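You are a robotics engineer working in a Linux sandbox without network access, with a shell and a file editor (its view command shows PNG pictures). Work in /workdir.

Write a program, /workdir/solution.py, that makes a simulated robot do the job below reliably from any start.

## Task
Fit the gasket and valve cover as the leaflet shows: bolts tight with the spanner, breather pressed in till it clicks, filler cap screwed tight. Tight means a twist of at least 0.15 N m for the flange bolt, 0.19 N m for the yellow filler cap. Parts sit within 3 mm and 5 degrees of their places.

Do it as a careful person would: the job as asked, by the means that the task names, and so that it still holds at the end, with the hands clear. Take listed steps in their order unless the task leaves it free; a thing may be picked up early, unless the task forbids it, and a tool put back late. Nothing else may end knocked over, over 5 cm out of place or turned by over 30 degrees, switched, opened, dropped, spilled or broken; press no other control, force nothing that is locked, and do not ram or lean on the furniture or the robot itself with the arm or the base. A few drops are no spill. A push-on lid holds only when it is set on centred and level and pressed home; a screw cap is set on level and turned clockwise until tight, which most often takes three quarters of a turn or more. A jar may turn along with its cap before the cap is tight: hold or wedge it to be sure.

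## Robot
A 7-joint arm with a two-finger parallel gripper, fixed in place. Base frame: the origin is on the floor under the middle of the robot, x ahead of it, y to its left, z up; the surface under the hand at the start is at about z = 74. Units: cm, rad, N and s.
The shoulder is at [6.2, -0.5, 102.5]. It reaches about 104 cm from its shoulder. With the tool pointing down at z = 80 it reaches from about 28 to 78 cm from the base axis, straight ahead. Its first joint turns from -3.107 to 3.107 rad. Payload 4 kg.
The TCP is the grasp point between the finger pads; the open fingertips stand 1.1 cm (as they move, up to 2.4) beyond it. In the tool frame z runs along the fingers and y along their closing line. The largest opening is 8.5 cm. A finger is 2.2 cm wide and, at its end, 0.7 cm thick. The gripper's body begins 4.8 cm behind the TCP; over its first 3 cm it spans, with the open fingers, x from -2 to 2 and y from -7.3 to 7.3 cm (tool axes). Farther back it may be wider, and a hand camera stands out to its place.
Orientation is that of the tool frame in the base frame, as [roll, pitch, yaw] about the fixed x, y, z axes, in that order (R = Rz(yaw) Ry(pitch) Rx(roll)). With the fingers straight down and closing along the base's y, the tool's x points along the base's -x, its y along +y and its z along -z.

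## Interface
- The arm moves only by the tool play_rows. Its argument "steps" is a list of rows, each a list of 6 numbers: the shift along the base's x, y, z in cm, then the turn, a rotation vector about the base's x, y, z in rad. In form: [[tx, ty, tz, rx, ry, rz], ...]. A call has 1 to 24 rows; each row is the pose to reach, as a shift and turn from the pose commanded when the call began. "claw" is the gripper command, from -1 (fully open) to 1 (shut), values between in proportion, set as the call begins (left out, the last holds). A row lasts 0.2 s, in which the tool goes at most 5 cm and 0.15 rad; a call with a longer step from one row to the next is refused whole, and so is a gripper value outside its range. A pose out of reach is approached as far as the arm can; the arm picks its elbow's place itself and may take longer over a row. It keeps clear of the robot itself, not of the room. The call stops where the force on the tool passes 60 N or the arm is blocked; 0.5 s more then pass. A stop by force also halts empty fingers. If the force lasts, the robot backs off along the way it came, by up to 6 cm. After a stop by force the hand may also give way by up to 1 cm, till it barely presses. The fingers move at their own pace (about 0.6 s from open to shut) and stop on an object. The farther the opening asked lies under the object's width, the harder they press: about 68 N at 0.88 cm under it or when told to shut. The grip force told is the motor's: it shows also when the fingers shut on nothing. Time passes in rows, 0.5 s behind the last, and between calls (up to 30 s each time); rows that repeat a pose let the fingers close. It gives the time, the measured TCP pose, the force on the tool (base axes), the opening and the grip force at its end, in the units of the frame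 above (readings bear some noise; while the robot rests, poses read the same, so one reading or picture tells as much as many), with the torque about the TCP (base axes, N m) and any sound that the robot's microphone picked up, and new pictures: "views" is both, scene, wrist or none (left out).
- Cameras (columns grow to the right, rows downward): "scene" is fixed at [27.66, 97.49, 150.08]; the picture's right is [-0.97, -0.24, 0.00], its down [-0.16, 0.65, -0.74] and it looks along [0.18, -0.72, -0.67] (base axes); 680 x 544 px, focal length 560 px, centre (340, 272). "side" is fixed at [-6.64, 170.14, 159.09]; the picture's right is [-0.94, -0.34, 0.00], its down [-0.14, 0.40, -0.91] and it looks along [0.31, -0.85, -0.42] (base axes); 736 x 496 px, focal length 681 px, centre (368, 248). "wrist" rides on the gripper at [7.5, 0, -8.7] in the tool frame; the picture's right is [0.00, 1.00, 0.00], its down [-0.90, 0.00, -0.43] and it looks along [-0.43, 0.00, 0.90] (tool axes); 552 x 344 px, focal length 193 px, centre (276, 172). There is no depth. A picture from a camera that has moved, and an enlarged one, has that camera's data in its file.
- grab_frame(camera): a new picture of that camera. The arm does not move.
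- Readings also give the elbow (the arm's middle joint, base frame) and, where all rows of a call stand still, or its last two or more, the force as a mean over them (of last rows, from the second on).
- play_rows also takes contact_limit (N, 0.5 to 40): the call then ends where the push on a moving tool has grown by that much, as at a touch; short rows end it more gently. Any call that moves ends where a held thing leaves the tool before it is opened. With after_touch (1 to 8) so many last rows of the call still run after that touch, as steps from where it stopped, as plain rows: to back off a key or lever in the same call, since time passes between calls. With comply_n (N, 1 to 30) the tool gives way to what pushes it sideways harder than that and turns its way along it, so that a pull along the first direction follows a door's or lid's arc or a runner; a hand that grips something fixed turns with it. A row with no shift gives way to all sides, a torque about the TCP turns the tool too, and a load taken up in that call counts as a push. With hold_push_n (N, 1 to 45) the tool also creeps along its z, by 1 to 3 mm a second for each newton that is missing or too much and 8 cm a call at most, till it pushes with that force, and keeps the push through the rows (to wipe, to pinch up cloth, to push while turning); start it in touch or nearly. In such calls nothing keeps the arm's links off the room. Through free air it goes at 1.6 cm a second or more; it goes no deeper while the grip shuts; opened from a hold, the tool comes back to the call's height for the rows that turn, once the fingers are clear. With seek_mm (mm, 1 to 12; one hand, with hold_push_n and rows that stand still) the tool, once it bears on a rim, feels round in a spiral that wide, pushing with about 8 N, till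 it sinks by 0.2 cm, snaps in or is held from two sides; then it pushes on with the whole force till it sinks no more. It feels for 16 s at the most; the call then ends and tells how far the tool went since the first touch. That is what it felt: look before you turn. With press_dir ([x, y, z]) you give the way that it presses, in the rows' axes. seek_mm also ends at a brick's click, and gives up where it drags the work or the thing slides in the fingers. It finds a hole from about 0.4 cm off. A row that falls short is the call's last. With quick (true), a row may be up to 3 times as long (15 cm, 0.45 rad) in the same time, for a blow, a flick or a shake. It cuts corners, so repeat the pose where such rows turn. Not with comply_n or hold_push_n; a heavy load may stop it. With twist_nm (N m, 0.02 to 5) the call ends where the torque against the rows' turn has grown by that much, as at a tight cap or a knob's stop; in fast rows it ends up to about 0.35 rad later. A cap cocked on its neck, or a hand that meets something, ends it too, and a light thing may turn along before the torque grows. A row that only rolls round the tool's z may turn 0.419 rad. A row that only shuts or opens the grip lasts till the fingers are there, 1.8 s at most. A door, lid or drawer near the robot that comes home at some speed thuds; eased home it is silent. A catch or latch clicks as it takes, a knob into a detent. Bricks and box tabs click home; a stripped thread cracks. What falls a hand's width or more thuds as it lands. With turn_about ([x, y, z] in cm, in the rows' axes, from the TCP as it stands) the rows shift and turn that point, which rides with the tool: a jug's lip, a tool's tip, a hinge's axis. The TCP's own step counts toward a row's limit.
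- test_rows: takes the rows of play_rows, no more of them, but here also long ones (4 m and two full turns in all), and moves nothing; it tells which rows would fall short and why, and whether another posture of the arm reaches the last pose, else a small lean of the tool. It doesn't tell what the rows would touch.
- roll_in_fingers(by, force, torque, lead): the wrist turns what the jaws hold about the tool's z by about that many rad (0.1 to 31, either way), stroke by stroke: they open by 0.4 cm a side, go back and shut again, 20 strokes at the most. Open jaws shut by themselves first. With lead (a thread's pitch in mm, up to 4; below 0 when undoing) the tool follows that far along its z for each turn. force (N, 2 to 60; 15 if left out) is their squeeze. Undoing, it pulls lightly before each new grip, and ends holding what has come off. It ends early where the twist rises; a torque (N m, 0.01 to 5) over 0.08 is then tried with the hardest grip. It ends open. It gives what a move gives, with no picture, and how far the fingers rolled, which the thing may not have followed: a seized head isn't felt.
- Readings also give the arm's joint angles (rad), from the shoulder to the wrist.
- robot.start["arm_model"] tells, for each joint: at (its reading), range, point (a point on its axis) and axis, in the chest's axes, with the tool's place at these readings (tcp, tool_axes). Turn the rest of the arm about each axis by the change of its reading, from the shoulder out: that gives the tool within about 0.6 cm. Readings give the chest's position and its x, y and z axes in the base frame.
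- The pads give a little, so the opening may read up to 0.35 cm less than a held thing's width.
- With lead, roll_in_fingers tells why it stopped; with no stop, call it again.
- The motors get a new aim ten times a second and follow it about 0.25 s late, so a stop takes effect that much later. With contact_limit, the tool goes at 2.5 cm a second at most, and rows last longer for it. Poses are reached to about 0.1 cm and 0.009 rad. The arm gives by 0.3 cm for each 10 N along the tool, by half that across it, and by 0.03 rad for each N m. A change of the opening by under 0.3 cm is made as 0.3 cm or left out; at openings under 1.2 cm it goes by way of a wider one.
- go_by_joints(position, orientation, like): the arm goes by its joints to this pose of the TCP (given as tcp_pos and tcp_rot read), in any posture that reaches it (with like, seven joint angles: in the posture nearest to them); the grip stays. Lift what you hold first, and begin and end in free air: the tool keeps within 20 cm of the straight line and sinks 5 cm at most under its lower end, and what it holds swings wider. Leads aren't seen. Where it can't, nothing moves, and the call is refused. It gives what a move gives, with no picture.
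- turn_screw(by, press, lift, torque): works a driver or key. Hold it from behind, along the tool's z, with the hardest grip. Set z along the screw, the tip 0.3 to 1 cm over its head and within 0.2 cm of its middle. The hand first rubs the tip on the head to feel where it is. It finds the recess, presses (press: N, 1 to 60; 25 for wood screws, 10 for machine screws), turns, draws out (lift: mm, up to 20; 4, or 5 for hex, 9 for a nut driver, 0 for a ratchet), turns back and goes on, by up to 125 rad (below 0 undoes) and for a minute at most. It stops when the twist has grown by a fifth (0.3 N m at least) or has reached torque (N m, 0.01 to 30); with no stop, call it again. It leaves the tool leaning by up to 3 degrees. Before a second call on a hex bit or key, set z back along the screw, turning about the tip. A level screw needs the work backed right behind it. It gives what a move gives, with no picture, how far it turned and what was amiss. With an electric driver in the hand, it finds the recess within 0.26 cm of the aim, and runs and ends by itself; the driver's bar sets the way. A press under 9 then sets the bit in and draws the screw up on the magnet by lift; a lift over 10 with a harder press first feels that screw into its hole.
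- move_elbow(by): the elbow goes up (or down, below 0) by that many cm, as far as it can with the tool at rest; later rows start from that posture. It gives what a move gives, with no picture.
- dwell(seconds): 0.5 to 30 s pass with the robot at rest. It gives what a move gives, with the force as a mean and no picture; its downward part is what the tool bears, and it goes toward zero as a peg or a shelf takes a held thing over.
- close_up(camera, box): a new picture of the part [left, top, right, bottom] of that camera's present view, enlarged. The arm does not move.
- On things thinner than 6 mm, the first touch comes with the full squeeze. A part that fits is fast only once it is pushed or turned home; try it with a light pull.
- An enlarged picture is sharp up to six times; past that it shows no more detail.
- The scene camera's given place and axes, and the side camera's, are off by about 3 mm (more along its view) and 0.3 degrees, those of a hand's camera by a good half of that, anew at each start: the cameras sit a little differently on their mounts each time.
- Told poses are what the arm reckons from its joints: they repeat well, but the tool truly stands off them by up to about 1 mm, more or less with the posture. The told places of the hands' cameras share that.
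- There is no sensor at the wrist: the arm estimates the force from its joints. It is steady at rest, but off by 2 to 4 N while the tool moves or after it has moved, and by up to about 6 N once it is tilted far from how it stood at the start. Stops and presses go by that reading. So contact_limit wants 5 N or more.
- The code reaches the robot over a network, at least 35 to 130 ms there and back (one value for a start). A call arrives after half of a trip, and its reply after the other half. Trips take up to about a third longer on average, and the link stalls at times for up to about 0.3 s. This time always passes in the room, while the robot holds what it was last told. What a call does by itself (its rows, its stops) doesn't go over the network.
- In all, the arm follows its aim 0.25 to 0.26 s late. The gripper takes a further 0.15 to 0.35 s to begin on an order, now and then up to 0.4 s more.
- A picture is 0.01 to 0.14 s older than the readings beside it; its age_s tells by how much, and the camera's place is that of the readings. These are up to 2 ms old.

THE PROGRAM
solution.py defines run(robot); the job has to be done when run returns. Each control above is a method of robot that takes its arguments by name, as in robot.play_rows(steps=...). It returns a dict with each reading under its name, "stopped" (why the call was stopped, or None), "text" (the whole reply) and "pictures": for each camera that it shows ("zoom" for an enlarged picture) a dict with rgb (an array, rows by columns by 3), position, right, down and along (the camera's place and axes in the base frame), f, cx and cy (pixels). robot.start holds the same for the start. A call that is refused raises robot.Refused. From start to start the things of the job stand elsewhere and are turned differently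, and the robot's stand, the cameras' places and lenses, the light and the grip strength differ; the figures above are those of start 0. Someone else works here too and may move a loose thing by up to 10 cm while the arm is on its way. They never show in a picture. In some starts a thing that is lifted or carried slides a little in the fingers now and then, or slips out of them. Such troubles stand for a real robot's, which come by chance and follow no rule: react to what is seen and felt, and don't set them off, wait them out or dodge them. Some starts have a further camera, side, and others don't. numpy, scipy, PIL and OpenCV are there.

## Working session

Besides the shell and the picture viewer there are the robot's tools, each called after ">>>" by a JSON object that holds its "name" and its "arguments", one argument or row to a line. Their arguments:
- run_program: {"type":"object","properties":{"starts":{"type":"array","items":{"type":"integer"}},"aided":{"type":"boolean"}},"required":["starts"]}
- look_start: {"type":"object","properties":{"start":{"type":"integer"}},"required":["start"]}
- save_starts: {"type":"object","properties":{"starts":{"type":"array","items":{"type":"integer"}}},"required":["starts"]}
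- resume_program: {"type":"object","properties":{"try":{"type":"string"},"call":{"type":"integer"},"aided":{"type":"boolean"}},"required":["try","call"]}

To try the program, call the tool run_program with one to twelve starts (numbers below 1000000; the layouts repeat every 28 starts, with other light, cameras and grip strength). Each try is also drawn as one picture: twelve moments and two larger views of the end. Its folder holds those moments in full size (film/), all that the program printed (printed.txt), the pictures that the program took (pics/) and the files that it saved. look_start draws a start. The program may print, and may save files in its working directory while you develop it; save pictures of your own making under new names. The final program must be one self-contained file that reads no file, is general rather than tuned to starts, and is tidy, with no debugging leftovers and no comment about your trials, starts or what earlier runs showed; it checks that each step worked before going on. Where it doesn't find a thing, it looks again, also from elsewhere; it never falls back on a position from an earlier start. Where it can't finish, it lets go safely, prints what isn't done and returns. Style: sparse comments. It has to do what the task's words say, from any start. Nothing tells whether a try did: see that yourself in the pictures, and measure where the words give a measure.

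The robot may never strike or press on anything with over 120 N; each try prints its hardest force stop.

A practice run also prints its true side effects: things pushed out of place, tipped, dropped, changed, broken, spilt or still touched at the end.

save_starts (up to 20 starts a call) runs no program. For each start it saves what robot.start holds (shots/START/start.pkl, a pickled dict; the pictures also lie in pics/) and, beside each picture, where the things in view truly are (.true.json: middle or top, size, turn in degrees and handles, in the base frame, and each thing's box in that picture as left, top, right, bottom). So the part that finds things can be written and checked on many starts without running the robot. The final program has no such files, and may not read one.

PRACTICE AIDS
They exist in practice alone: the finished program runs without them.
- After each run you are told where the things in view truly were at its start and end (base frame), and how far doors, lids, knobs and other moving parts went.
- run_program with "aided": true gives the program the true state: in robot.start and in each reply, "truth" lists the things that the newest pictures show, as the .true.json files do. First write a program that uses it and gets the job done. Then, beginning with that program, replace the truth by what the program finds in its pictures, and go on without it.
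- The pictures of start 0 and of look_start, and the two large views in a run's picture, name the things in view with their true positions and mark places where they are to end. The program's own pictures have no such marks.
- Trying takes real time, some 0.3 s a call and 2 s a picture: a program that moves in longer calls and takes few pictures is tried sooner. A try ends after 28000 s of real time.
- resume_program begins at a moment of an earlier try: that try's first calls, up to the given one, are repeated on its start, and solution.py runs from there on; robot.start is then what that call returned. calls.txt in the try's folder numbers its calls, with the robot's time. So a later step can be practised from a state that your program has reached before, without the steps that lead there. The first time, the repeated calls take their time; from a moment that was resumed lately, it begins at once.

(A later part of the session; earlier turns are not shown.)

```bash
cd /workdir && ls && wc -l src/* && cat build.sh && cat src/a_base.py src/b_arm.py
```

```text
build.sh
dev
exp
pics
runs
shots
solution.py
src
src_old
src_v2
src_v3
start0
  112 src/a_base.py
  309 src/b_arm.py
  200 src/c_fit.py
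   73 src/c_match.py
  164 src/d_parts.py
  116 src/e_see.py
  168 src/f_bench.py
  124 src/g_holds.py
  208 src/h_hand.py
  347 src/i_job.py
  102 src/z_dev.py
 1923 total
#!/bin/bash
# build.sh exp.py [run_dir_prefix mark]
cd /workdir
cat $(ls src/[a-y]_*.py) src/z_dev.py $1 > solution.py
if [ -n "$2" ]; then d=$(ls -d runs/$2* | head -1); echo "STATE = $(cat $d/state_$3.txt)" >> solution.py; echo $d $(grep "MARK $3 " $d/log.txt); fi
python3 -c "exec(open('/workdir/solution.py').read())" && date
from functools import lru_cache, partial
from itertools import islice

import numpy as np
import cv2
from scipy.optimize import least_squares, minimize
from scipy.ndimage import gaussian_filter
from scipy.spatial import ConvexHull, cKDTree
from scipy.spatial.transform import Rotation

X, Y, Z = np.eye(3)


# ---------------------------------------------------------------- geometry

def unit(v):
    v = np.asarray(v, float)
    return v / np.linalg.norm(v, axis=-1, keepdims=True)


def wrap(a, period=2 * np.pi):
    return (a + period / 2) % period - period / 2


def rot(v):
    return cv2.Rodrigues(np.asarray(v, float))[0]


def rotvec(R):
    return Rotation.from_matrix(R).as_rotvec()


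def heading(a):
    return np.array([np.cos(a), np.sin(a), 0.0])


def bearing(v):
    return float(np.arctan2(v[1], v[0]))


class Pose:
    def __init__(self, p=(0, 0, 0), R=None):
        self.p = np.array(p, float)
        self.R = np.eye(3) if R is None else np.array(R, float)

    def __mul__(self, other):
        return Pose(self(other.p), self.R @ other.R)

    def __call__(self, points):
        return np.asarray(points, float) @ self.R.T + self.p

    def inv(self):
        return Pose(-self.R.T @ self.p, self.R.T)

    def shifted(self, d):
        return Pose(self.p + d, self.R)

    def at_height(self, z):
        return Pose([self.p[0], self.p[1], z], self.R)

    def turned(self, v, about=None):
        about = self.p if about is None else np.asarray(about, float)
        R = rot(v)
        return Pose(about + R @ (self.p - about), R @ self.R)

    @property
    def yaw(self):
        return bearing(self.R[:, 0])


def flat(p, yaw):
    return Pose(p, rot(Z * yaw))


def down(p, yaw):
    """Fingers straight down, the hand camera standing out towards yaw."""
    x = heading(yaw)
    return Pose(p, np.column_stack([x, np.cross(-Z, x), -Z]))


class View:
    def __init__(self, picture, correction=None):
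        axes = np.column_stack([picture[k] for k in ("right", "down", "along")])
        u, _, vt = np.linalg.svd(axes)
        self.told = Pose(picture["position"], u @ vt)
        self.pose = self.told if correction is None else self.told * correction
        self.f = float(picture["f"])
        self.c = np.array([picture["cx"], picture["cy"]], float) - 0.5
        self.rgb = np.ascontiguousarray(picture["rgb"], dtype=np.uint8)
        self.size = np.array(self.rgb.shape[1::-1])

    def project(self, points):
        q = (np.asarray(points, float) - self.pose.p) @ self.pose.R
        return self.c + self.f * q[..., :2] / np.maximum(q[..., 2:], 0.1)

    def ray(self, uv):
        q = (np.asarray(uv, float) - self.c) / self.f
        return unit(np.concatenate([q, np.ones_like(q[..., :1])], -1) @ self.pose.R.T)

    def on_level(self, uv, z):
        d = self.ray(uv)
        return self.pose.p + d * (z - self.pose.p[2]) / d[..., 2:]

    def inside(self, uv, margin=0):
        return np.all((uv >= margin) & (uv <= self.size - 1 - margin), axis=-1)

    def plan(self, frame, half, step):
        """The picture redrawn on the xy plane of frame: columns along x, rows along y."""
        xs, ys = (np.arange(-round(h / step), round(h / step) + 1) * step for h in half)
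        gx, gy = np.meshgrid(xs, ys)
        uv = self.project(frame(np.stack([gx, gy, 0 * gx], -1))).astype(np.float32)
        return cv2.remap(self.rgb, uv[..., 0], uv[..., 1], cv2.INTER_LINEAR), self.inside(uv)


# ---------------------------------------------------------------- the arm's shape

SHOULDER = np.array([6.0, 0.0, 102.47])
UPPER_ARM = np.array([0.0, -1.18, 42.07])
FOREARM = np.array([0.0, 1.30, 31.44])
HAND_LENGTH = 30.94
JOINT_LOW = np.array([-3.05, -2.19, -3.05, 0.08, -3.05, -2.04, -3.05])
JOINT_HIGH = np.array([3.05, 2.19, 3.05, 2.53, 3.05, 2.04, 3.05])
LEVERS = np.array([70, 70, 40, 50, 35, 35, 12])
FULLY_OPEN = 8.5


class Trouble(Exception):
    pass


def fingertip(width):
    """How far the fingertips stand beyond the TCP at this opening."""
    return np.sqrt(5.71 ** 2 - (width / 2 - 0.62) ** 2) - 3.32


def forward(q):
    R = rot(Z * q[0]) @ rot(Y * q[1])
    elbow = SHOULDER + R @ UPPER_ARM
    R = R @ rot(-Z * q[2]) @ rot(Y * q[3])
    wrist = elbow + R @ FOREARM
    R = R @ rot(-Z * q[4]) @ rot(Y * q[5]) @ rot(Z * (np.pi - q[6]))
    return elbow, wrist, Pose(wrist + R[:, 2] * HAND_LENGTH, R)


def inverse(pose, swivel):
    """The postures that reach pose with the third joint at swivel."""
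    w = pose.p - pose.R[:, 2] * HAND_LENGTH - SHOULDER
    twist = rot(-Z * swivel)
    u = UPPER_ARM @ twist
    k = (w @ w - u @ u - FOREARM @ FOREARM) / 2 - u[1] * FOREARM[1]
    k /= FOREARM[2] * np.hypot(u[0], u[2])
    if abs(k) > 1:
        return []
    bend = np.arctan2(u[0], u[2]) + np.arccos(k)
    lower = twist @ rot(Y * bend)
    v = UPPER_ARM + lower @ FOREARM
    out = w[0] ** 2 + w[1] ** 2 - v[1] ** 2
    if out <= 0:
        return []
    q1 = bearing(w) - np.arctan2(v[1], np.sqrt(out))
    q2 = np.arctan2(np.sqrt(out), w[2]) - np.arctan2(v[0], v[2])
    W = (rot(Z * q1) @ rot(Y * q2) @ lower).T @ pose.R
    q5, q6 = -np.arctan2(W[1, 2], W[0, 2]), np.arccos(np.clip(W[2, 2], -1, 1))
    q7 = np.pi - np.arctan2(W[2, 1], -W[2, 0])
    return [wrap(np.array([q1, q2, swivel, bend, q5 + flip, sign * q6, q7 + flip]))
            for flip, sign in ((0, 1), (np.pi, -1))]


def slack(q):
    return min((q - JOINT_LOW).min(), (JOINT_HIGH - q).min())


def awkwardness(q):
    room = np.minimum(q - JOINT_LOW, JOINT_HIGH - q)
    return (0.6 * abs(q[2]) + 12 * np.sum(np.maximum(0.45 - room, 0) ** 2)
            + 30 * max(0.3 - abs(q[5]), 0) ** 2 + 0.15 * abs(q[4]))


def posture(pose, margin=0.12):
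    """The easiest posture for pose, or None."""
    best = None
    for swivel in (0, 0.35, -0.35, 0.7, -0.7, 1.1, -1.1):
        if best is not None and awkwardness(best) < 0.6 * abs(swivel):
            break
        for q in inverse(pose, swivel):
            if slack(q) > margin and (best is None or awkwardness(q) < awkwardness(best)):
                best = q
    return best


def follow(q, poses, margin=0.06):
    """The posture after passing through poses from q, or None where a joint runs out."""
    for pose in poses:
        options = inverse(pose, q[2])
        if not options:
            return None
        nearest = min(options, key=lambda o: np.abs(o - q).max())
        if np.abs(nearest - q).max() > 1.0 or slack(nearest) < margin:
            return None
        q = nearest
    return q


def straightened(q0, q1, depth=3):
    """Postures on from q0 to q1, between which joint moves keep the tool near the straight line."""
    q, aim = (q0 + q1) / 2, (forward(q0)[2].p + forward(q1)[2].p) / 2
    if not depth or (np.linalg.norm(forward(q)[2].p - aim) < 3.5 and np.abs(q1 - q0)[:6].max() < 1.5):
        return [q1]
    for _ in range(5):
        p = forward(q)[2].p
        J = np.column_stack([(forward(q + 1e-4 * e)[2].p - p) / 1e-4 for e in np.eye(7)])
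        q = np.clip(q + J.T @ np.linalg.solve(J @ J.T + 30 * np.eye(3), aim - p), JOINT_LOW + 0.2, JOINT_HIGH - 0.2)
    return straightened(q0, q, depth - 1) + straightened(q, q1, depth - 1)


def between(a, b, n):
    d, v = b.p - a.p, rotvec(b.R @ a.R.T)
    return [a.turned(v * k / n).shifted(d * k / n) for k in range(1, n + 1)]


def stepped(a, b, step, turn):
    n = max(np.linalg.norm(b.p - a.p) / step, np.linalg.norm(rotvec(b.R @ a.R.T)) / turn, 1)
    return between(a, b, int(np.ceil(n)))


def balls(xs, ys, zs, radius):
    points = np.stack(np.meshgrid(xs, ys, zs), -1).reshape(-1, 3)
    return np.column_stack([points, np.full(len(points), radius)])


def carried(pose, spheres):
    return np.column_stack([pose(spheres[:, :3]), spheres[:, 3]])


HAND_BODY = np.vstack([
    balls([0], [-2, 0, 2], [-6.8], 2.1), balls([0], [0], [-9.5, -12], 4.0),
    balls([0], [0], [-16, -20, -24, -28], 4.9), balls([8.1], [0], [-10], 2.1),
    balls([5.5], [0], [-11.3], 1.2), balls([-5], [0], [-9.4, -11], 2.2),
    balls([5.5], [-3, 0, 3], [-16.5, -19], 2.6)])


@lru_cache(maxsize=64)
def hand_spheres(width):
    """Spheres (x, y, z, radius) that fill the hand, in the tool frame."""
    h, tip, sides = width / 2, fingertip(width), np.array([-1, 1])
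    knuckle, hinge = np.array([h + 2.5, tip - 5.0]), np.array([5.5 + 0.25 * h, -6.4])
    parts = [HAND_BODY,
             balls(np.linspace(-0.77, 0.77, 5), sides * (h + 0.33), tip - np.arange(0.33, 3.8, 0.45), 0.33),
             balls([-0.4, 0.4], sides * (h + 0.95), tip - np.arange(1.05, 4, 0.5), 0.37),
             balls([-1.2, 0, 1.2], sides * (h + 0.8), [tip - 4.5, tip - 5.7], 0.8)]
    for t in np.linspace(0, 1, 5):
        y, z = knuckle + t * (hinge - knuckle)
        parts.append(balls(sides * (0.6 + 0.4 * t), sides * y, [z], 0.85 + 0.25 * t))
    parts.append(balls([-0.8, 0.8], sides * (4.5 + 0.35 * h), [-8.2], 1.4))
    return np.vstack(parts)


class Boxes:
    """Obstacles, each given as a frame and two opposite corners in it."""

    def __init__(self, items):
        self.centre = np.array([f((np.array(lo) + hi) / 2) for f, lo, hi in items])
        self.half = np.array([(np.array(hi) - lo) / 2 for _, lo, hi in items])
        self.R = np.array([f.R for f, _, _ in items])

    def gaps(self, spheres):
        d = np.abs((spheres[None, :, :3] - self.centre[:, None]) @ self.R) - self.half[:, None]
        d = np.linalg.norm(np.maximum(d, 0), axis=2) + np.minimum(d.max(2), 0)
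        return d.min(0) - spheres[:, 3]

    def to_arm(self, q, spheres):
        elbow, wrist, tool = forward(q)
        links = np.column_stack([np.linspace(elbow, wrist, 7), np.full(7, 6.0)])
        return self.gaps(np.vstack([carried(tool, spheres), links])).min()


# ---------------------------------------------------------------- moving and looking

class Arm:
    def __init__(self, robot):
        self.robot, self.heard = robot, ""
        self.note(robot.start)
        self.aim = self.pose
        self.cameras = {name: View(p) for name, p in robot.start["pictures"].items()}
        self.told_mount = self.pose.inv() * self.cameras["wrist"].told
        self.correction = {name: Pose() for name in self.cameras}
        self.gain = {name: np.ones(3) for name in self.cameras}

    @property
    def mount(self):
        return self.told_mount * self.correction["wrist"]

    def note(self, reply):
        self.reply = reply
        self.pose = Pose(reply["tcp_pos"], Rotation.from_euler("xyz", reply["tcp_rot"]).as_matrix())
        self.q = np.array(reply["joint angles"])
        self.opening = reply["opening"]
        self.heard += reply["text"].partition("heard:")[2].partition("\n")[0]
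        self.force, self.torque = np.array(reply["ft_force"]), np.array(reply["torque"])
        return reply

    def call(self, name, **arguments):
        reply = self.note(getattr(self.robot, name)(**arguments))
        self.aim = self.pose
        return reply["stopped"]

    def play(self, poses, **options):
        """Runs through poses, one to a row where they are near enough; returns why it stopped, or None."""
        poses = [p for a, b in zip([self.aim] + poses, poses) for p in stepped(a, b, 4.5, 0.14)]
        for first in range(0, len(poses), 24):
            part = poses[first:first + 24]
            steps = [np.r_[p.p - self.aim.p, rotvec(p.R @ self.aim.R.T)].tolist() for p in part]
            reply = self.note(self.robot.play_rows(steps=steps, **options))
            self.aim = part[-1]
            short = "out of reach" in reply["text"]
            if reply["stopped"] or short or "hold_push_n" in options or "comply_n" in options:
                self.aim = self.pose
            if reply["stopped"] or short:
                return reply["stopped"] or "out of reach"
        return None

    def line(self, goal, step=2.5, turn=0.12, **options):
        return self.play(stepped(self.aim, goal, step, turn) + [goal], **options)

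    def shift(self, d, **options):
        return self.line(self.aim.shifted(d), **options)

    def settle(self, goal, tip=(0, 0, 2), **options):
        """Goes to goal and trims the aim until the point tip of the tool is there."""
        stop = self.line(goal, **options)
        for _ in range(2):
            miss = goal(tip) - self.pose(tip)
            if stop or np.abs(miss).max() < 0.06:
                break
            stop = self.play([self.aim.shifted(np.clip(miss, -0.2, 0.2))] * 2)
        return stop

    def grip(self, width):
        self.play([self.aim] * 3, claw=float(np.clip(1 - 2 * width / FULLY_OPEN, -1, 1)))
        return self.opening

    def swing(self, goal, q):
        angles = Rotation.from_matrix(goal.R).as_euler("xyz")
        try:
            stop = self.call("go_by_joints", position=goal.p.tolist(), orientation=angles.tolist(), like=q.tolist())
            self.aim = self.pose if stop else goal
        except self.robot.Refused as refusal:
            say("refused", refusal, self.q, q)  # DEV
            way = np.linspace(self.q, q, int(np.abs(q - self.q).sum() / 0.04) + 2)
            stop = self.play([forward(at)[2] for at in way[1:]] + [goal], contact_limit=25)
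        if stop:
            raise Trouble("the arm was stopped on its way: %s" % stop)

    def go(self, goal, obstacles, q=None, load=None):
        """Travels to goal clear of the obstacles, rising at either end as far as needed."""
        q = posture(goal) if q is None else q
        if q is None:
            raise Trouble("a pose is out of reach")
        spheres = hand_spheres(round(self.opening, 1))
        if load is not None:
            spheres = np.vstack([spheres, load])

        def raised(pose, at, height):
            inwards = -heading(bearing(pose.p - SHOULDER))
            for pull in (0, 0.25, -0.25, 0.6):
                up = pose.shifted(height * (Z + pull * inwards))
                there = follow(at, between(pose, up, 3), 0.02) if height else at
                if there is not None:
                    return height, up, there, obstacles.to_arm(there, spheres)
            return None

        starts, ends = ([r for r in (raised(p, at, h) for h in (0, 5, 10, 16, 24, 32)) if r]
                        for p, at in ((self.aim, self.q), (goal, q)))
        routes = sorted(((a, b) for a in starts for b in ends), key=lambda r: r[0][0] + r[1][0])
        for (rise, start, q0, gap0), (drop, end, q1, gap1) in routes:
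            stops = straightened(q0, q1)
            way = [at for a, b in zip([q0] + stops, stops)
                   for at in np.linspace(a, b, int((np.abs(b - a) * LEVERS).max() / 2) + 2)]
            gone = 0.3 * np.arange(len(way))
            wanted = np.minimum(3.0, np.minimum(gap0 + gone, gap1 + gone[::-1]) - 0.3)
            if any(obstacles.to_arm(at, spheres) < gap for at, gap in zip(way, wanted)):
                continue
            if rise and self.line(start):
                raise Trouble("the arm could not rise")
            for at in stops[:-1]:
                self.swing(forward(at)[2], at)
            if np.abs(q1 - q0).max() < 0.25:
                self.line(end)
            else:
                self.swing(end, q1)
            if drop:
                self.line(goal)
            if np.linalg.norm(self.pose.p - goal.p) > 0.5 or np.linalg.norm(rotvec(self.pose.R @ goal.R.T)) > 0.05:
                raise Trouble("the arm did not reach its pose")
            return
        raise Trouble("there is no clear way for the arm")

    def snap(self, points, camera="wrist", margin=0.0):
        """An enlarged picture that shows the points with margin (cm) around them."""
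        view = self.cameras[camera]
        view.pose = self.pose * self.mount if camera == "wrist" else view.told * self.correction[camera]
        points = np.atleast_2d(points)
        uv = np.clip(view.project(points) + 0.5, 0, view.size)
        pad = margin * view.f / max(((points - view.pose.p) @ view.pose.R[:, 2]).min(), 3)
        low, high = uv.min(0) - pad, uv.max(0) + pad
        half = view.size * np.clip(((high - low) / view.size).max(), 1 / 6, 1) / 2
        middle = np.clip((low + high) / 2, half, view.size - half)
        box = [int(round(v)) for v in np.r_[middle - half, middle + half]]
        reply = self.robot.close_up(camera=camera, box=box)
        view = View(reply["pictures"]["zoom"], self.correction[camera])
        view.rgb = np.clip(view.rgb * self.gain[camera], 0, 255).astype(np.uint8)
        view.tool, view.opening = self.pose, self.opening
        dev_picture(reply, view, camera)  # DEV
        return view

    def eye(self, target, distance, yaw, tilt):
        """The tool pose from which the hand camera sees target clear of the fingers, tilted from straight above."""
        ahead = 0.14
        sight = np.array([-np.sin(ahead), 0, np.cos(ahead)])
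        pose = down(np.zeros(3), yaw).turned(np.cross(heading(yaw), Z) * ahead).turned(tilt)
        return pose.shifted(target - pose(self.mount.p + distance * sight))
```

```bash
cd /workdir && cat src/c_fit.py src/c_match.py src/d_parts.py
```

```text
# ---------------------------------------------------------------- fitting shapes to pictures

def circle(centre, radius, n=32, axis=2):
    a = np.arange(n) * 2 * np.pi / n
    return np.roll(np.column_stack([np.cos(a), np.sin(a), 0 * a]), axis + 1, 1) * radius + centre


def cuboid(low, high, bevel=0.0):
    corners = np.stack(np.meshgrid(*zip(low, high)), -1).reshape(-1, 3).astype(float)
    if not bevel:
        return corners
    inward = np.sign(corners.mean(0) - corners) * bevel
    outs = unit([[1, 0, 0], [0, 1, 0], [0, 0, 1], [1, 1, 0], [1, 0, 1], [0, 1, 1], [1, 1, 1]])
    return np.vstack([corners + inward * (1 - out) for out in outs])


def post(x, y, profile, n=32):
    """An upright solid of revolution from (height, radius) pairs."""
    return np.vstack([circle([x, y, z], r, n) for z, r in profile])


def rod(profile, n=32):
    """A solid of revolution round x from (x, radius) pairs."""
    return np.vstack([circle([x, 0, 0], r, n, 0) for x, r in profile])


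class Shape:
    """Convex pieces that stand out by cue, and the rims of holes that stand out by rim_cue."""

    def __init__(self, pieces=(), cue=None, rims=(), rim_cue=None):
        self.pieces, self.cue, self.rims, self.rim_cue = list(pieces), cue, list(rims), rim_cue
        self.points = np.vstack(self.pieces + self.rims)
        self.middle = (self.points.min(0) + self.points.max(0)) / 2

    def placed(self, pose):
        return [pose(piece) for piece in self.pieces]

    def moved(self, pose):
        return Shape(self.placed(pose), self.cue, [pose(rim) for rim in self.rims], self.rim_cue)


def shadow(view, pieces, grow=0):
    """The part of the picture that convex pieces cover."""
    mask = np.zeros(view.rgb.shape[:2], np.uint8)
    for piece in pieces:
        uv = np.clip(view.project(piece), -2e4, 2e4)
        cv2.fillConvexPoly(mask, cv2.convexHull(np.round(uv * 16).astype(np.int32)), 1, shift=4)
    return cv2.dilate(mask, np.ones((2 * grow + 1,) * 2, np.uint8)) > 0


def sample(image, uv):
    """Values of a picture at a grid of places, which has two axes before the last."""
    uv = uv.astype(np.float32)
    return cv2.remap(image, uv[..., 0], uv[..., 1], cv2.INTER_LINEAR, borderMode=cv2.BORDER_REPLICATE)


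def lookup(mask, uv):
    at = np.clip(np.round(uv), 0, np.array(mask.shape[1::-1]) - 1).astype(int)
    return mask[at[..., 1], at[..., 0]]


def outline(view, pose, pieces):
    """Points on the outline of the pieces, and the outward normals in the picture."""
    points, normals = [], []
    for piece in pieces:
        uv = view.project(pose(piece))
        loop = cv2.convexHull(uv.astype(np.float32), returnPoints=False)[:, 0]
        loop = np.r_[loop, loop[0]]
        sides = np.diff(uv[loop], axis=0)
        run = np.r_[0, np.cumsum(np.linalg.norm(sides, axis=1) + 1e-9)]
        n = int(np.clip(run[-1] / 4, 14, 300))
        at = (np.arange(n) + 0.5) * run[-1] / n
        points.append(np.column_stack([np.interp(at, run, piece[loop, k]) for k in range(3)]))
        normals.append(unit(sides[np.searchsorted(run, at) - 1][:, ::-1] * [1, -1] + 1e-9))
    points, normals = np.vstack(points), np.vstack(normals)
    uv, body = view.project(pose(points)), shadow(view, [pose(piece) for piece in pieces])
    keep = view.inside(uv, 2) & ~lookup(body, uv + 2 * normals) & ~lookup(body, uv + 4 * normals)
    return points[keep], normals[keep]


class Edges:
    """Where a picture shows an edge near each outline point."""

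    def __init__(self, view, image, pose, pieces, reach, hidden):
        points, normals = outline(view, pose, pieces)
        keep = ~lookup(hidden, view.project(pose(points)))
        self.view, self.points, self.normals = view, points[keep], normals[keep]
        self.found, self.weight, self.scale = np.zeros((0, 2)), np.zeros(0), 1.0
        if not keep.any():
            return
        world = pose(self.points)
        uv = view.project(world)
        self.scale = view.f / np.median((world - view.pose.p) @ view.pose.R[:, 2])
        span = float(np.clip(reach * self.scale, 2.5, 60))
        side = self.normals[:, None, ::-1] * [1, -1]

        def across(picture, middle, along):
            line = middle[:, None] + along[:, None] * self.normals[:, None]
            return sum(sample(picture, line + k * side).astype(np.float32) for k in (-1.5, -0.5, 0.5, 1.5)) / 4

        along = np.arange(-np.ceil(span) - 3, np.ceil(span) + 3.1, 0.5)
        profile = across(image, uv, along)
        fall, drop = (profile[:, 6 - k:len(along) - 6 - k] - profile[:, 6 + k:len(along) - 6 + k] for k in (2, 5))
        if profile.ndim == 3:
            fall, drop = np.linalg.norm(fall, axis=2), np.linalg.norm(drop, axis=2)
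        along, fall = along[7:-7], fall + 0.5 * drop
        peak = (fall[:, 1:-1] >= fall[:, :-2]) & (fall[:, 1:-1] > fall[:, 2:])
        liking = peak * np.sqrt(np.maximum(fall[:, 1:-1], 0)) * np.exp(-0.4 * (along / span) ** 2)
        rows, best = np.arange(len(uv)), liking.argmax(1)
        self.found = uv + along[best, None] * self.normals
        self.weight = np.clip(drop[rows, best + 1], 0, 1) ** 2 * (liking.max(1) > 0)

        # The edge lies where half of the outer colour is mixed in, whatever the shading inside.
        colours = across(view.rgb, self.found, np.arange(-3.25, 3.3, 0.5))
        inner, outer = colours[:, :2].mean(1), colours[:, -2:].mean(1)
        tone = unit(inner + 3)
        axis = outer - inner - 0.95 * tone * np.sum((outer - inner) * tone, 1, keepdims=True)
        mix = np.einsum("nkc,nc->nk", colours - inner[:, None], axis)
        mix /= np.sum((outer - inner) * axis, 1, keepdims=True) + 1e-3
        self.found += np.clip(3.5 - 0.5 * np.clip(mix, 0, 1).sum(1, keepdims=True), -1.5, 1.5) * self.normals

    def misses(self, pose):
        return np.sum((self.view.project(pose(self.points)) - self.found) * self.normals, 1)


def nudge(x):
    return Pose(x[:3], rot(x[3:]))


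class Fit:
    """The pose of a shape in some views; freedom is how far it may be off along and round its own axes.

    quality is the share of the outline that lies on an edge.
    """

    def __init__(self, views, shape, guess, freedom, reach=0.5, hiding=()):
        freedom = np.array(freedom, float)
        free = np.flatnonzero(freedom)
        layers = []
        for view in views:
            hidden = shadow(view, list(hiding) + finger_pieces(view.opening, view.tool), 4)
            if shape.cue is finger_cue:
                hidden[:] = False
            layers += [(view, cue(view.rgb).astype(np.float32), pieces, hidden)
                       for cue, pieces in ((shape.cue, shape.pieces), (shape.rim_cue, shape.rims)) if cue]
        x = np.zeros(6)
        for r in np.geomspace(reach, min(reach, 0.05), 6):
            self.edges = [Edges(view, image, guess * nudge(x), pieces, r, hidden)
                          for view, image, pieces, hidden in layers]
            weight = np.concatenate([e.weight for e in self.edges])
            spread = np.concatenate([np.full(len(e.weight), max(0.3 * r * e.scale, 0.5)) for e in self.edges])
            for _ in range(4):
                miss = self.misses(guess * nudge(x)) / spread
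                J = np.column_stack([(self.misses(guess * nudge(x + 1e-4 * np.eye(6)[k])) / spread - miss) / 1e-4
                                     for k in free])
                w = 0.25 * weight / (1 + miss ** 2 / 2) ** 2
                stiff = freedom[free] ** -2.0
                x[free] -= np.linalg.solve(J.T @ (w[:, None] * J) + np.diag(stiff), J.T @ (w * miss) + stiff * x[free])
        self.pose = guess * nudge(x)
        on_edge = (np.abs(self.misses(self.pose)) < 2.5 * spread) & (weight > 0.2)
        self.quality = on_edge.sum() / max(len(on_edge), 20)
        dev_fit(self, views)  # DEV

    def misses(self, pose):
        return np.concatenate([e.misses(pose) for e in self.edges])


def spot(view, shape, rest, cue, area, hiding=(), count=1):
    """Likely poses of a shape that lies as rest says, anywhere in area (frame, half sizes), best first."""
    frame, half = area
    pieces = shape.placed(rest)
    low, high = np.vstack(pieces).min(0), np.vstack(pieces).max(0)
    middle, size = (low + high) / 2, np.linalg.norm((high - low)[:2])
    step = 0.25 if size > 20 else 0.1
    frame = frame.at_height(middle[2] + 0.2 * (high[2] - low[2]))
    xs, ys = (np.arange(-round(h / step), round(h / step) + 1) * step for h in half)
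    uv = view.project(frame(np.stack(np.meshgrid(xs, ys, [0]), -1)[:, :, 0]))
    image = cue(view.rgb) * ~shadow(view, list(hiding) + finger_pieces(view.opening, view.tool), 2)
    plan = sample(image.astype(np.float32), uv) * view.inside(uv)
    n = int(size / 2 / step) + 7
    angles = np.arange(0, 2 * np.pi, min(0.17, 4 * step / size))
    best, turn = np.full(plan.shape, -1.0), np.zeros(plan.shape)
    for angle in angles:
        body = np.zeros((2 * n + 1,) * 2, np.uint8)
        for piece in pieces:
            xy = ((piece - middle) @ rot(Z * angle).T)[:, :2] / step + n
            cv2.fillConvexPoly(body, cv2.convexHull(np.round(xy * 16).astype(np.int32)), 1, shift=4)
        ring = cv2.dilate(body, cv2.getStructuringElement(cv2.MORPH_ELLIPSE, (11, 11))) - body
        score = cv2.filter2D(plan, -1, body / body.sum() - ring / ring.sum(), borderType=cv2.BORDER_CONSTANT)
        turn[score > best], best = angle, np.maximum(best, score)
    found = []
    for _ in range(count):
        _, score, _, (col, row) = cv2.minMaxLoc(best)
        pose = frame * flat([xs[col], ys[row], middle[2] - frame.p[2]], turn[row, col]) * Pose(-middle) * rest
        found.append((score, pose))
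        xy = ((np.vstack(pieces) - middle) @ rot(Z * turn[row, col]).T)[:, :2] / step + (col, row)
        cv2.fillConvexPoly(best, cv2.convexHull(np.round(xy).astype(np.int32)), -1)
    return found


# ---------------------------------------------------------------- matching things in any pose

DICE = np.random.default_rng(1)


def posed(rows, points):
    """The points under each row of shift and turn."""
    return points @ Rotation.from_rotvec(rows[:, 3:]).as_matrix().transpose(0, 2, 1) + rows[:, None, :3]


def breed(score, rows, spread, rounds, kept=30, brood=12):
    """The best rows of shift and turn, after trying ever closer round the better ones."""
    marks = score(rows)
    for shrink in np.geomspace(1, 0.1, rounds):
        order = np.argsort(-marks)[:kept]
        a, b, c = rows[DICE.choice(order, (3, kept * brood))]
        young = a + (b - c) * DICE.random((len(a), 1)) ** 3 + DICE.normal(size=a.shape) * spread * shrink
        rows, marks = np.vstack([rows[order], young]), np.r_[marks[order], score(young)]
    return rows[np.argsort(-marks)[:kept]]


def surface(view, pieces, uv, margin):
    """How far along each ray the nearest of the pieces lies, grown by margin; inf where none does."""
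    rays, depth = view.ray(uv), np.full(len(uv), np.inf)
    for piece in pieces:
        planes = ConvexHull(np.vstack([piece + margin * d for d in (X, Y, Z, -X, -Y, -Z)])).equations
        slope = rays @ planes[:, :3].T + 1e-9
        t = -(planes[:, :3] @ view.pose.p + planes[:, 3]) / slope
        enter, leave = np.where(slope < 0, t, 0).max(1), np.where(slope > 0, t, np.inf).min(1)
        depth = np.where(enter < leave, np.minimum(depth, enter + margin), depth)
    return depth


def edge_field(rgb, blur=0.3):
    """Edges as vectors at twice their angle, so that their sign does not count."""
    layers = np.dstack([np.sqrt(rgb + 4.0), 10 * np.log((rgb[..., 1] + 15.0) / (rgb[..., 2] + 15.0))])
    gx, gy = (gaussian_filter(layers, (1, 1, 0), order=o) for o in ((0, 1, 0), (1, 0, 0)))
    tensor = ((gx + 1j * gy) ** 2).sum(2) + 1e-9
    field = 1.3 * tensor / np.sqrt(np.abs(tensor)) / (0.15 + np.sqrt(gaussian_filter(np.abs(tensor), 3)))
    return cv2.GaussianBlur(np.dstack([field.real, field.imag]).astype(np.float32), (0, 0), blur)


class Likeness:
    """The edges that a held thing showed the hand camera when it was gripped."""

    def __init__(self, view, pieces):
        field = edge_field(view.rgb)
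        uv = np.argwhere(shadow(view, pieces, 10) & (np.linalg.norm(field, axis=2) > 0.55))[:, ::-1]
        uv = DICE.permutation(uv)[:2500]
        depth = surface(view, pieces, uv, 0.15)
        keep = depth < surface(view, finger_pieces(view.opening, view.tool), uv, 0.08)
        self.pads = Pose(Z * (fingertip(view.opening) - 0.5))
        self.points = (view.tool * self.pads).inv()(view.pose.p + view.ray(uv[keep]) * depth[keep, None])
        self.edges = field[uv[keep, 1], uv[keep, 0]]

    def slide(self, view):
        """How the thing has moved in the tool's frame since then."""
        frame, loose = view.tool * self.pads, np.array([0.5, 0.04, 0.25, 0.01, 0.2, 0.01])

        def score(field, n, rows):
            seen = sample(field, view.project(frame(posed(rows, self.points[:n]))))
            return (seen * self.edges[:n]).mean((1, 2)) / (1 + 0.01 * ((rows / loose) ** 2).sum(1))

        rough, fine = partial(score, edge_field(view.rgb, 3), 250), partial(score, edge_field(view.rgb), 1200)
        still = np.zeros((1, 6))
        rows = breed(rough, DICE.normal(size=(3000, 6)) * loose, loose / 6, 5)
        best = breed(fine, np.vstack([rows, still]), loose / 12, 12, 12, 8)[:1]
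        ends = frame(posed(np.vstack([still, best]), self.points)) - view.pose.p
        shown = np.linalg.norm(np.cross(unit(ends[0]), ends[1]), axis=1).max()
        self.gain, self.best = shown, best[0]  # DEV
        return self.pads * nudge(best[0] * (shown > 0.13)) * self.pads.inv()


# ---------------------------------------------------------------- how the things look

BENCH_COLOUR = np.array([0.430, 0.333, 0.237])


def ramp(x, zero, one):
    return np.clip((x - zero) / (one - zero), 0, 1)


def hues(rgb):
    """Logarithms of red over green and of green over blue."""
    c = np.log(cv2.GaussianBlur(rgb.astype(np.float32), (0, 0), 0.6) + 3)
    return c[..., 0] - c[..., 1], c[..., 1] - c[..., 2]


def brightness(rgb):
    level = cv2.GaussianBlur(rgb.astype(np.float32).mean(-1), (0, 0), 0.5)
    return level / (np.percentile(level[::4, ::4], 75) + 1)


def green_cue(rgb):
    u, v = hues(rgb)
    return ramp(u, -0.12, -0.35) * (v > -0.05)


def yellow_cue(rgb):
    u, v = hues(rgb)
    return ramp(1 - 1.5 * np.exp(-v), 0.0, 0.3) * ramp(v - 1.3 * u, 0.02, 0.2)


def grey_cue(rgb):
    u, v = hues(rgb)
    return ramp(np.abs(u) + np.abs(v), 0.5, 0.15)


def metal_cue(rgb):
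    return grey_cue(rgb) * ramp(brightness(rgb), 0.25, 0.5)


def black_cue(rgb):
    return grey_cue(rgb) * ramp(brightness(rgb), 0.95, 0.65)


def cork_cue(rgb):
    u, v = hues(rgb)
    return ramp(u + v, 0.66, 0.82) * ramp(v - u, 0.0, 0.1) * ramp(v - u, 0.5, 0.35)


def hole_cue(rgb):
    return -1.2 * np.log(brightness(rgb) + 0.35)


def finger_cue(rgb):
    return 2.0 * np.dstack(hues(rgb) + (0.5 * np.log(brightness(rgb) + 0.5),))


def any_edge(rgb):
    return 3.5 * np.dstack(hues(rgb) + (np.log(brightness(rgb) + 0.4),))


# ---------------------------------------------------------------- the things' shapes, in cm

def finger_pieces(width, pose):
    h, tip, pieces = width / 2, fingertip(width), []
    arc = np.linspace(0, np.pi / 2, 5)
    edge = [(s * (0.65 + 0.45 * np.cos(a)), tip - 0.45 + 0.45 * np.sin(a)) for s in (-1, 1) for a in arc]
    edge += [(-1.1, tip - 3.75), (1.1, tip - 3.75)]
    for side in (np.array([1, -1, 1]), np.ones(3)):
        pieces += [side * [(x, y, z) for x, z in edge for y in (h, h + 0.65)],
                   side * np.vstack([cuboid((-0.75, h + 0.6, tip - 4), (0.75, h + 1.3, tip - 1.2)),
                                     cuboid((-0.75, h + 0.6, tip - 4), (0.75, h + 1.1, tip - 0.65))]),
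                   side * cuboid((-1.4, h + 0.1, tip - 6.5), (1.4, h + 3.3, tip - 4.2)),
                   side * cuboid((-2.0, h + 0.1, tip - 8.0), (2.0, h + 1.4, tip - 3.8))]
    return [pose(piece) for piece in pieces]


BOLT_HOLES = np.array([[-6.4, 9.5], [6.4, -5.5], [-6.4, -9.5], [6.4, 5.5]])


def ears(low, high, radius=1.15):
    return [np.vstack([post(x, y, [(low, radius), (high, radius)], 24),
                       cuboid((0.7 * x, y - 0.95, low), (x, y + 0.95, high))]) for x, y in BOLT_HOLES]


HEAD_HEIGHT = 7.8
HEAD = Shape([cuboid((-5.5, -13, -6.5), (5.5, 13, 0), 0.2)] + ears(-2.0, 0, 1.12), metal_cue,
             [circle([x, y, 0], 0.37) for x, y in BOLT_HOLES], hole_cue)

GASKET_THICK = 0.3
GASKET = Shape([cuboid((-5.4, -12.9, 0), (-4.05, 12.9, 0.3)) * s for s in ([1, 1, 1], [-1, 1, 1])]
               + [cuboid((-5.4, 11.35, 0), (5.4, 12.9, 0.3)) * s for s in ([1, 1, 1], [1, -1, 1])]
               + ears(0, 0.3, 1.17), any_edge)

BOSS_HEIGHT = 3.4
FILLER = np.array([0.0, 8.1, 4.4])
GROMMET = np.array([0.0, -8.6, 4.0])
COVER = Shape([cuboid((-4.55, -11.8, 0), (4.55, 11.8, 3.4), 0.2), cuboid((-5.4, -12.9, 0), (5.4, 12.9, 0.5), 0.15),
               cuboid((-2, -4.3, 3), (2, 3.7, 5.4), 0.2), post(*FILLER[:2], [(3, 2.1), (FILLER[2], 2.05)])]
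              + ears(0, BOSS_HEIGHT, 1.12), metal_cue,
              [circle([x, y, BOSS_HEIGHT], 0.39) for x, y in BOLT_HOLES] + [circle(GROMMET, 1.03)], hole_cue)

# A bolt's x runs from the underside of its flange to its tip, the breather's from its shoulder down its spigot.
BOLT = Shape([rod([(-0.82, 0.574), (-0.1, 0.574)], 6), rod([(-0.12, 0.66), (0, 0.66)]),
              rod([(0, 0.28), (4.2, 0.28), (4.3, 0.19)])], yellow_cue)
BOLT_HEAD = Shape(BOLT.pieces[:2], yellow_cue)
BREATHER = Shape([rod([(-2.0, 0.91), (0, 0.91)]), rod([(0, 0.57), (1.05, 0.57), (1.2, 0.46)]),
                  rod([(-3.0, 0.42), (-1.9, 0.42)]), rod([(-3.4, 0.4), (-2.97, 0.5)])], black_cue)

CAP_RIM = np.array([(2.38 + 0.2 * np.cos(6 * a)) * heading(a) for a in np.radians(np.arange(-30, 31, 6))] + [(0, 0, 0)])
CAP = Shape([np.vstack([CAP_RIM + Z * 1.05, CAP_RIM + Z * 2.1]) @ rot(Z * k * np.pi / 3) for k in range(6)]
            + [cuboid((-2.2, -0.6, 2), (2.2, 0.6, 3.4), 0.2), post(0, 0, [(0, 1.5), (1, 1.5)])], yellow_cue)


def face(outline, z):
    return np.array([(x, y, z) for x, y in outline])


# The spanner's origin lies between its open jaws, its shaft along -x. Its sides mirror the bench, so only tops count.
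JAW_ANGLE = np.radians(15)
JAWS = [face(o, 0.23) * [1, s, 1] @ rot(Z * JAW_ANGLE).T for s in (-1, 1) for o in (
    [(-1.24, 0), (-1.24, 0.54), (-0.47, 1.02), (-0.47, 0)], [(-0.47, 0.3), (-0.47, 1.02), (-0.22, 0.52)],
    [(-0.47, 0.52), (-0.47, 1.02), (0.24, 1.06), (0.82, 0.77), (0.89, 0.52)])]
SPANNER = Shape(JAWS + [face([(-14.1, -0.3), (-14.1, 0.3), (-1.1, 0.5), (-1.1, -0.5)], 0.18),
                        circle([-14.8, 0, 0.35], 0.77)], grey_cue)


# The leaflet's upper corner, from the middle of its foot.
LEAFLET = np.array([12.7, 21.0, 27.7])

BLOCK = Shape(rims=[circle([0, y, 0], 0.35) for y in (-6, -2, 2, 6)], rim_cue=hole_cue)


TABLE = 74.0
FLAT_FREEDOM = (1.0, 1.0, 0, 0, 0, 0.25)
ASKEW = (0, 0, 0.3, 0.03, 0.08, 0)


class Part:
    """A loose thing: its shape, how it lies, what makes it stand out, and how many there are."""

    def __init__(self, name, shape, rest, cue, count=1):
        self.name, self.shape, self.rest, self.cue, self.count = name, shape, rest, cue, count
        self.large = np.ptp(shape.points[:, 1]) > 20
        self.round = shape in (BOLT, BREATHER)
        self.freedom = np.add(FLAT_FREEDOM, (0, 0, 0, 0.4 * (shape is BOLT), 0, 0))

    def apart(self, a, b):
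        """How far the thing's ends lie apart between two poses."""
        points = self.shape.points * (X if self.round else 1)
        return np.linalg.norm(a(points) - b(points), axis=1).max()

    def boxes(self, pose):
        return [(pose, piece.min(0), piece.max(0)) for piece in self.shape.pieces]


gasket = Part("gasket", GASKET, Pose(Z * (TABLE + 1.4)), cork_cue)
cover = Part("cover", COVER, Pose(Z * TABLE), metal_cue)
bolt = Part("bolt", BOLT, Pose(Z * (TABLE + 0.66), rot(Y * 0.09)), yellow_cue, len(BOLT_HOLES))
spanner = Part("spanner", SPANNER, Pose(Z * (TABLE + 1.8)), grey_cue)
breather = Part("breather", BREATHER, Pose(Z * (TABLE + 0.93)), black_cue)
cap = Part("filler cap", CAP, Pose(Z * TABLE), yellow_cue)
PARTS = (gasket, cover, bolt, spanner, breather, cap)
```

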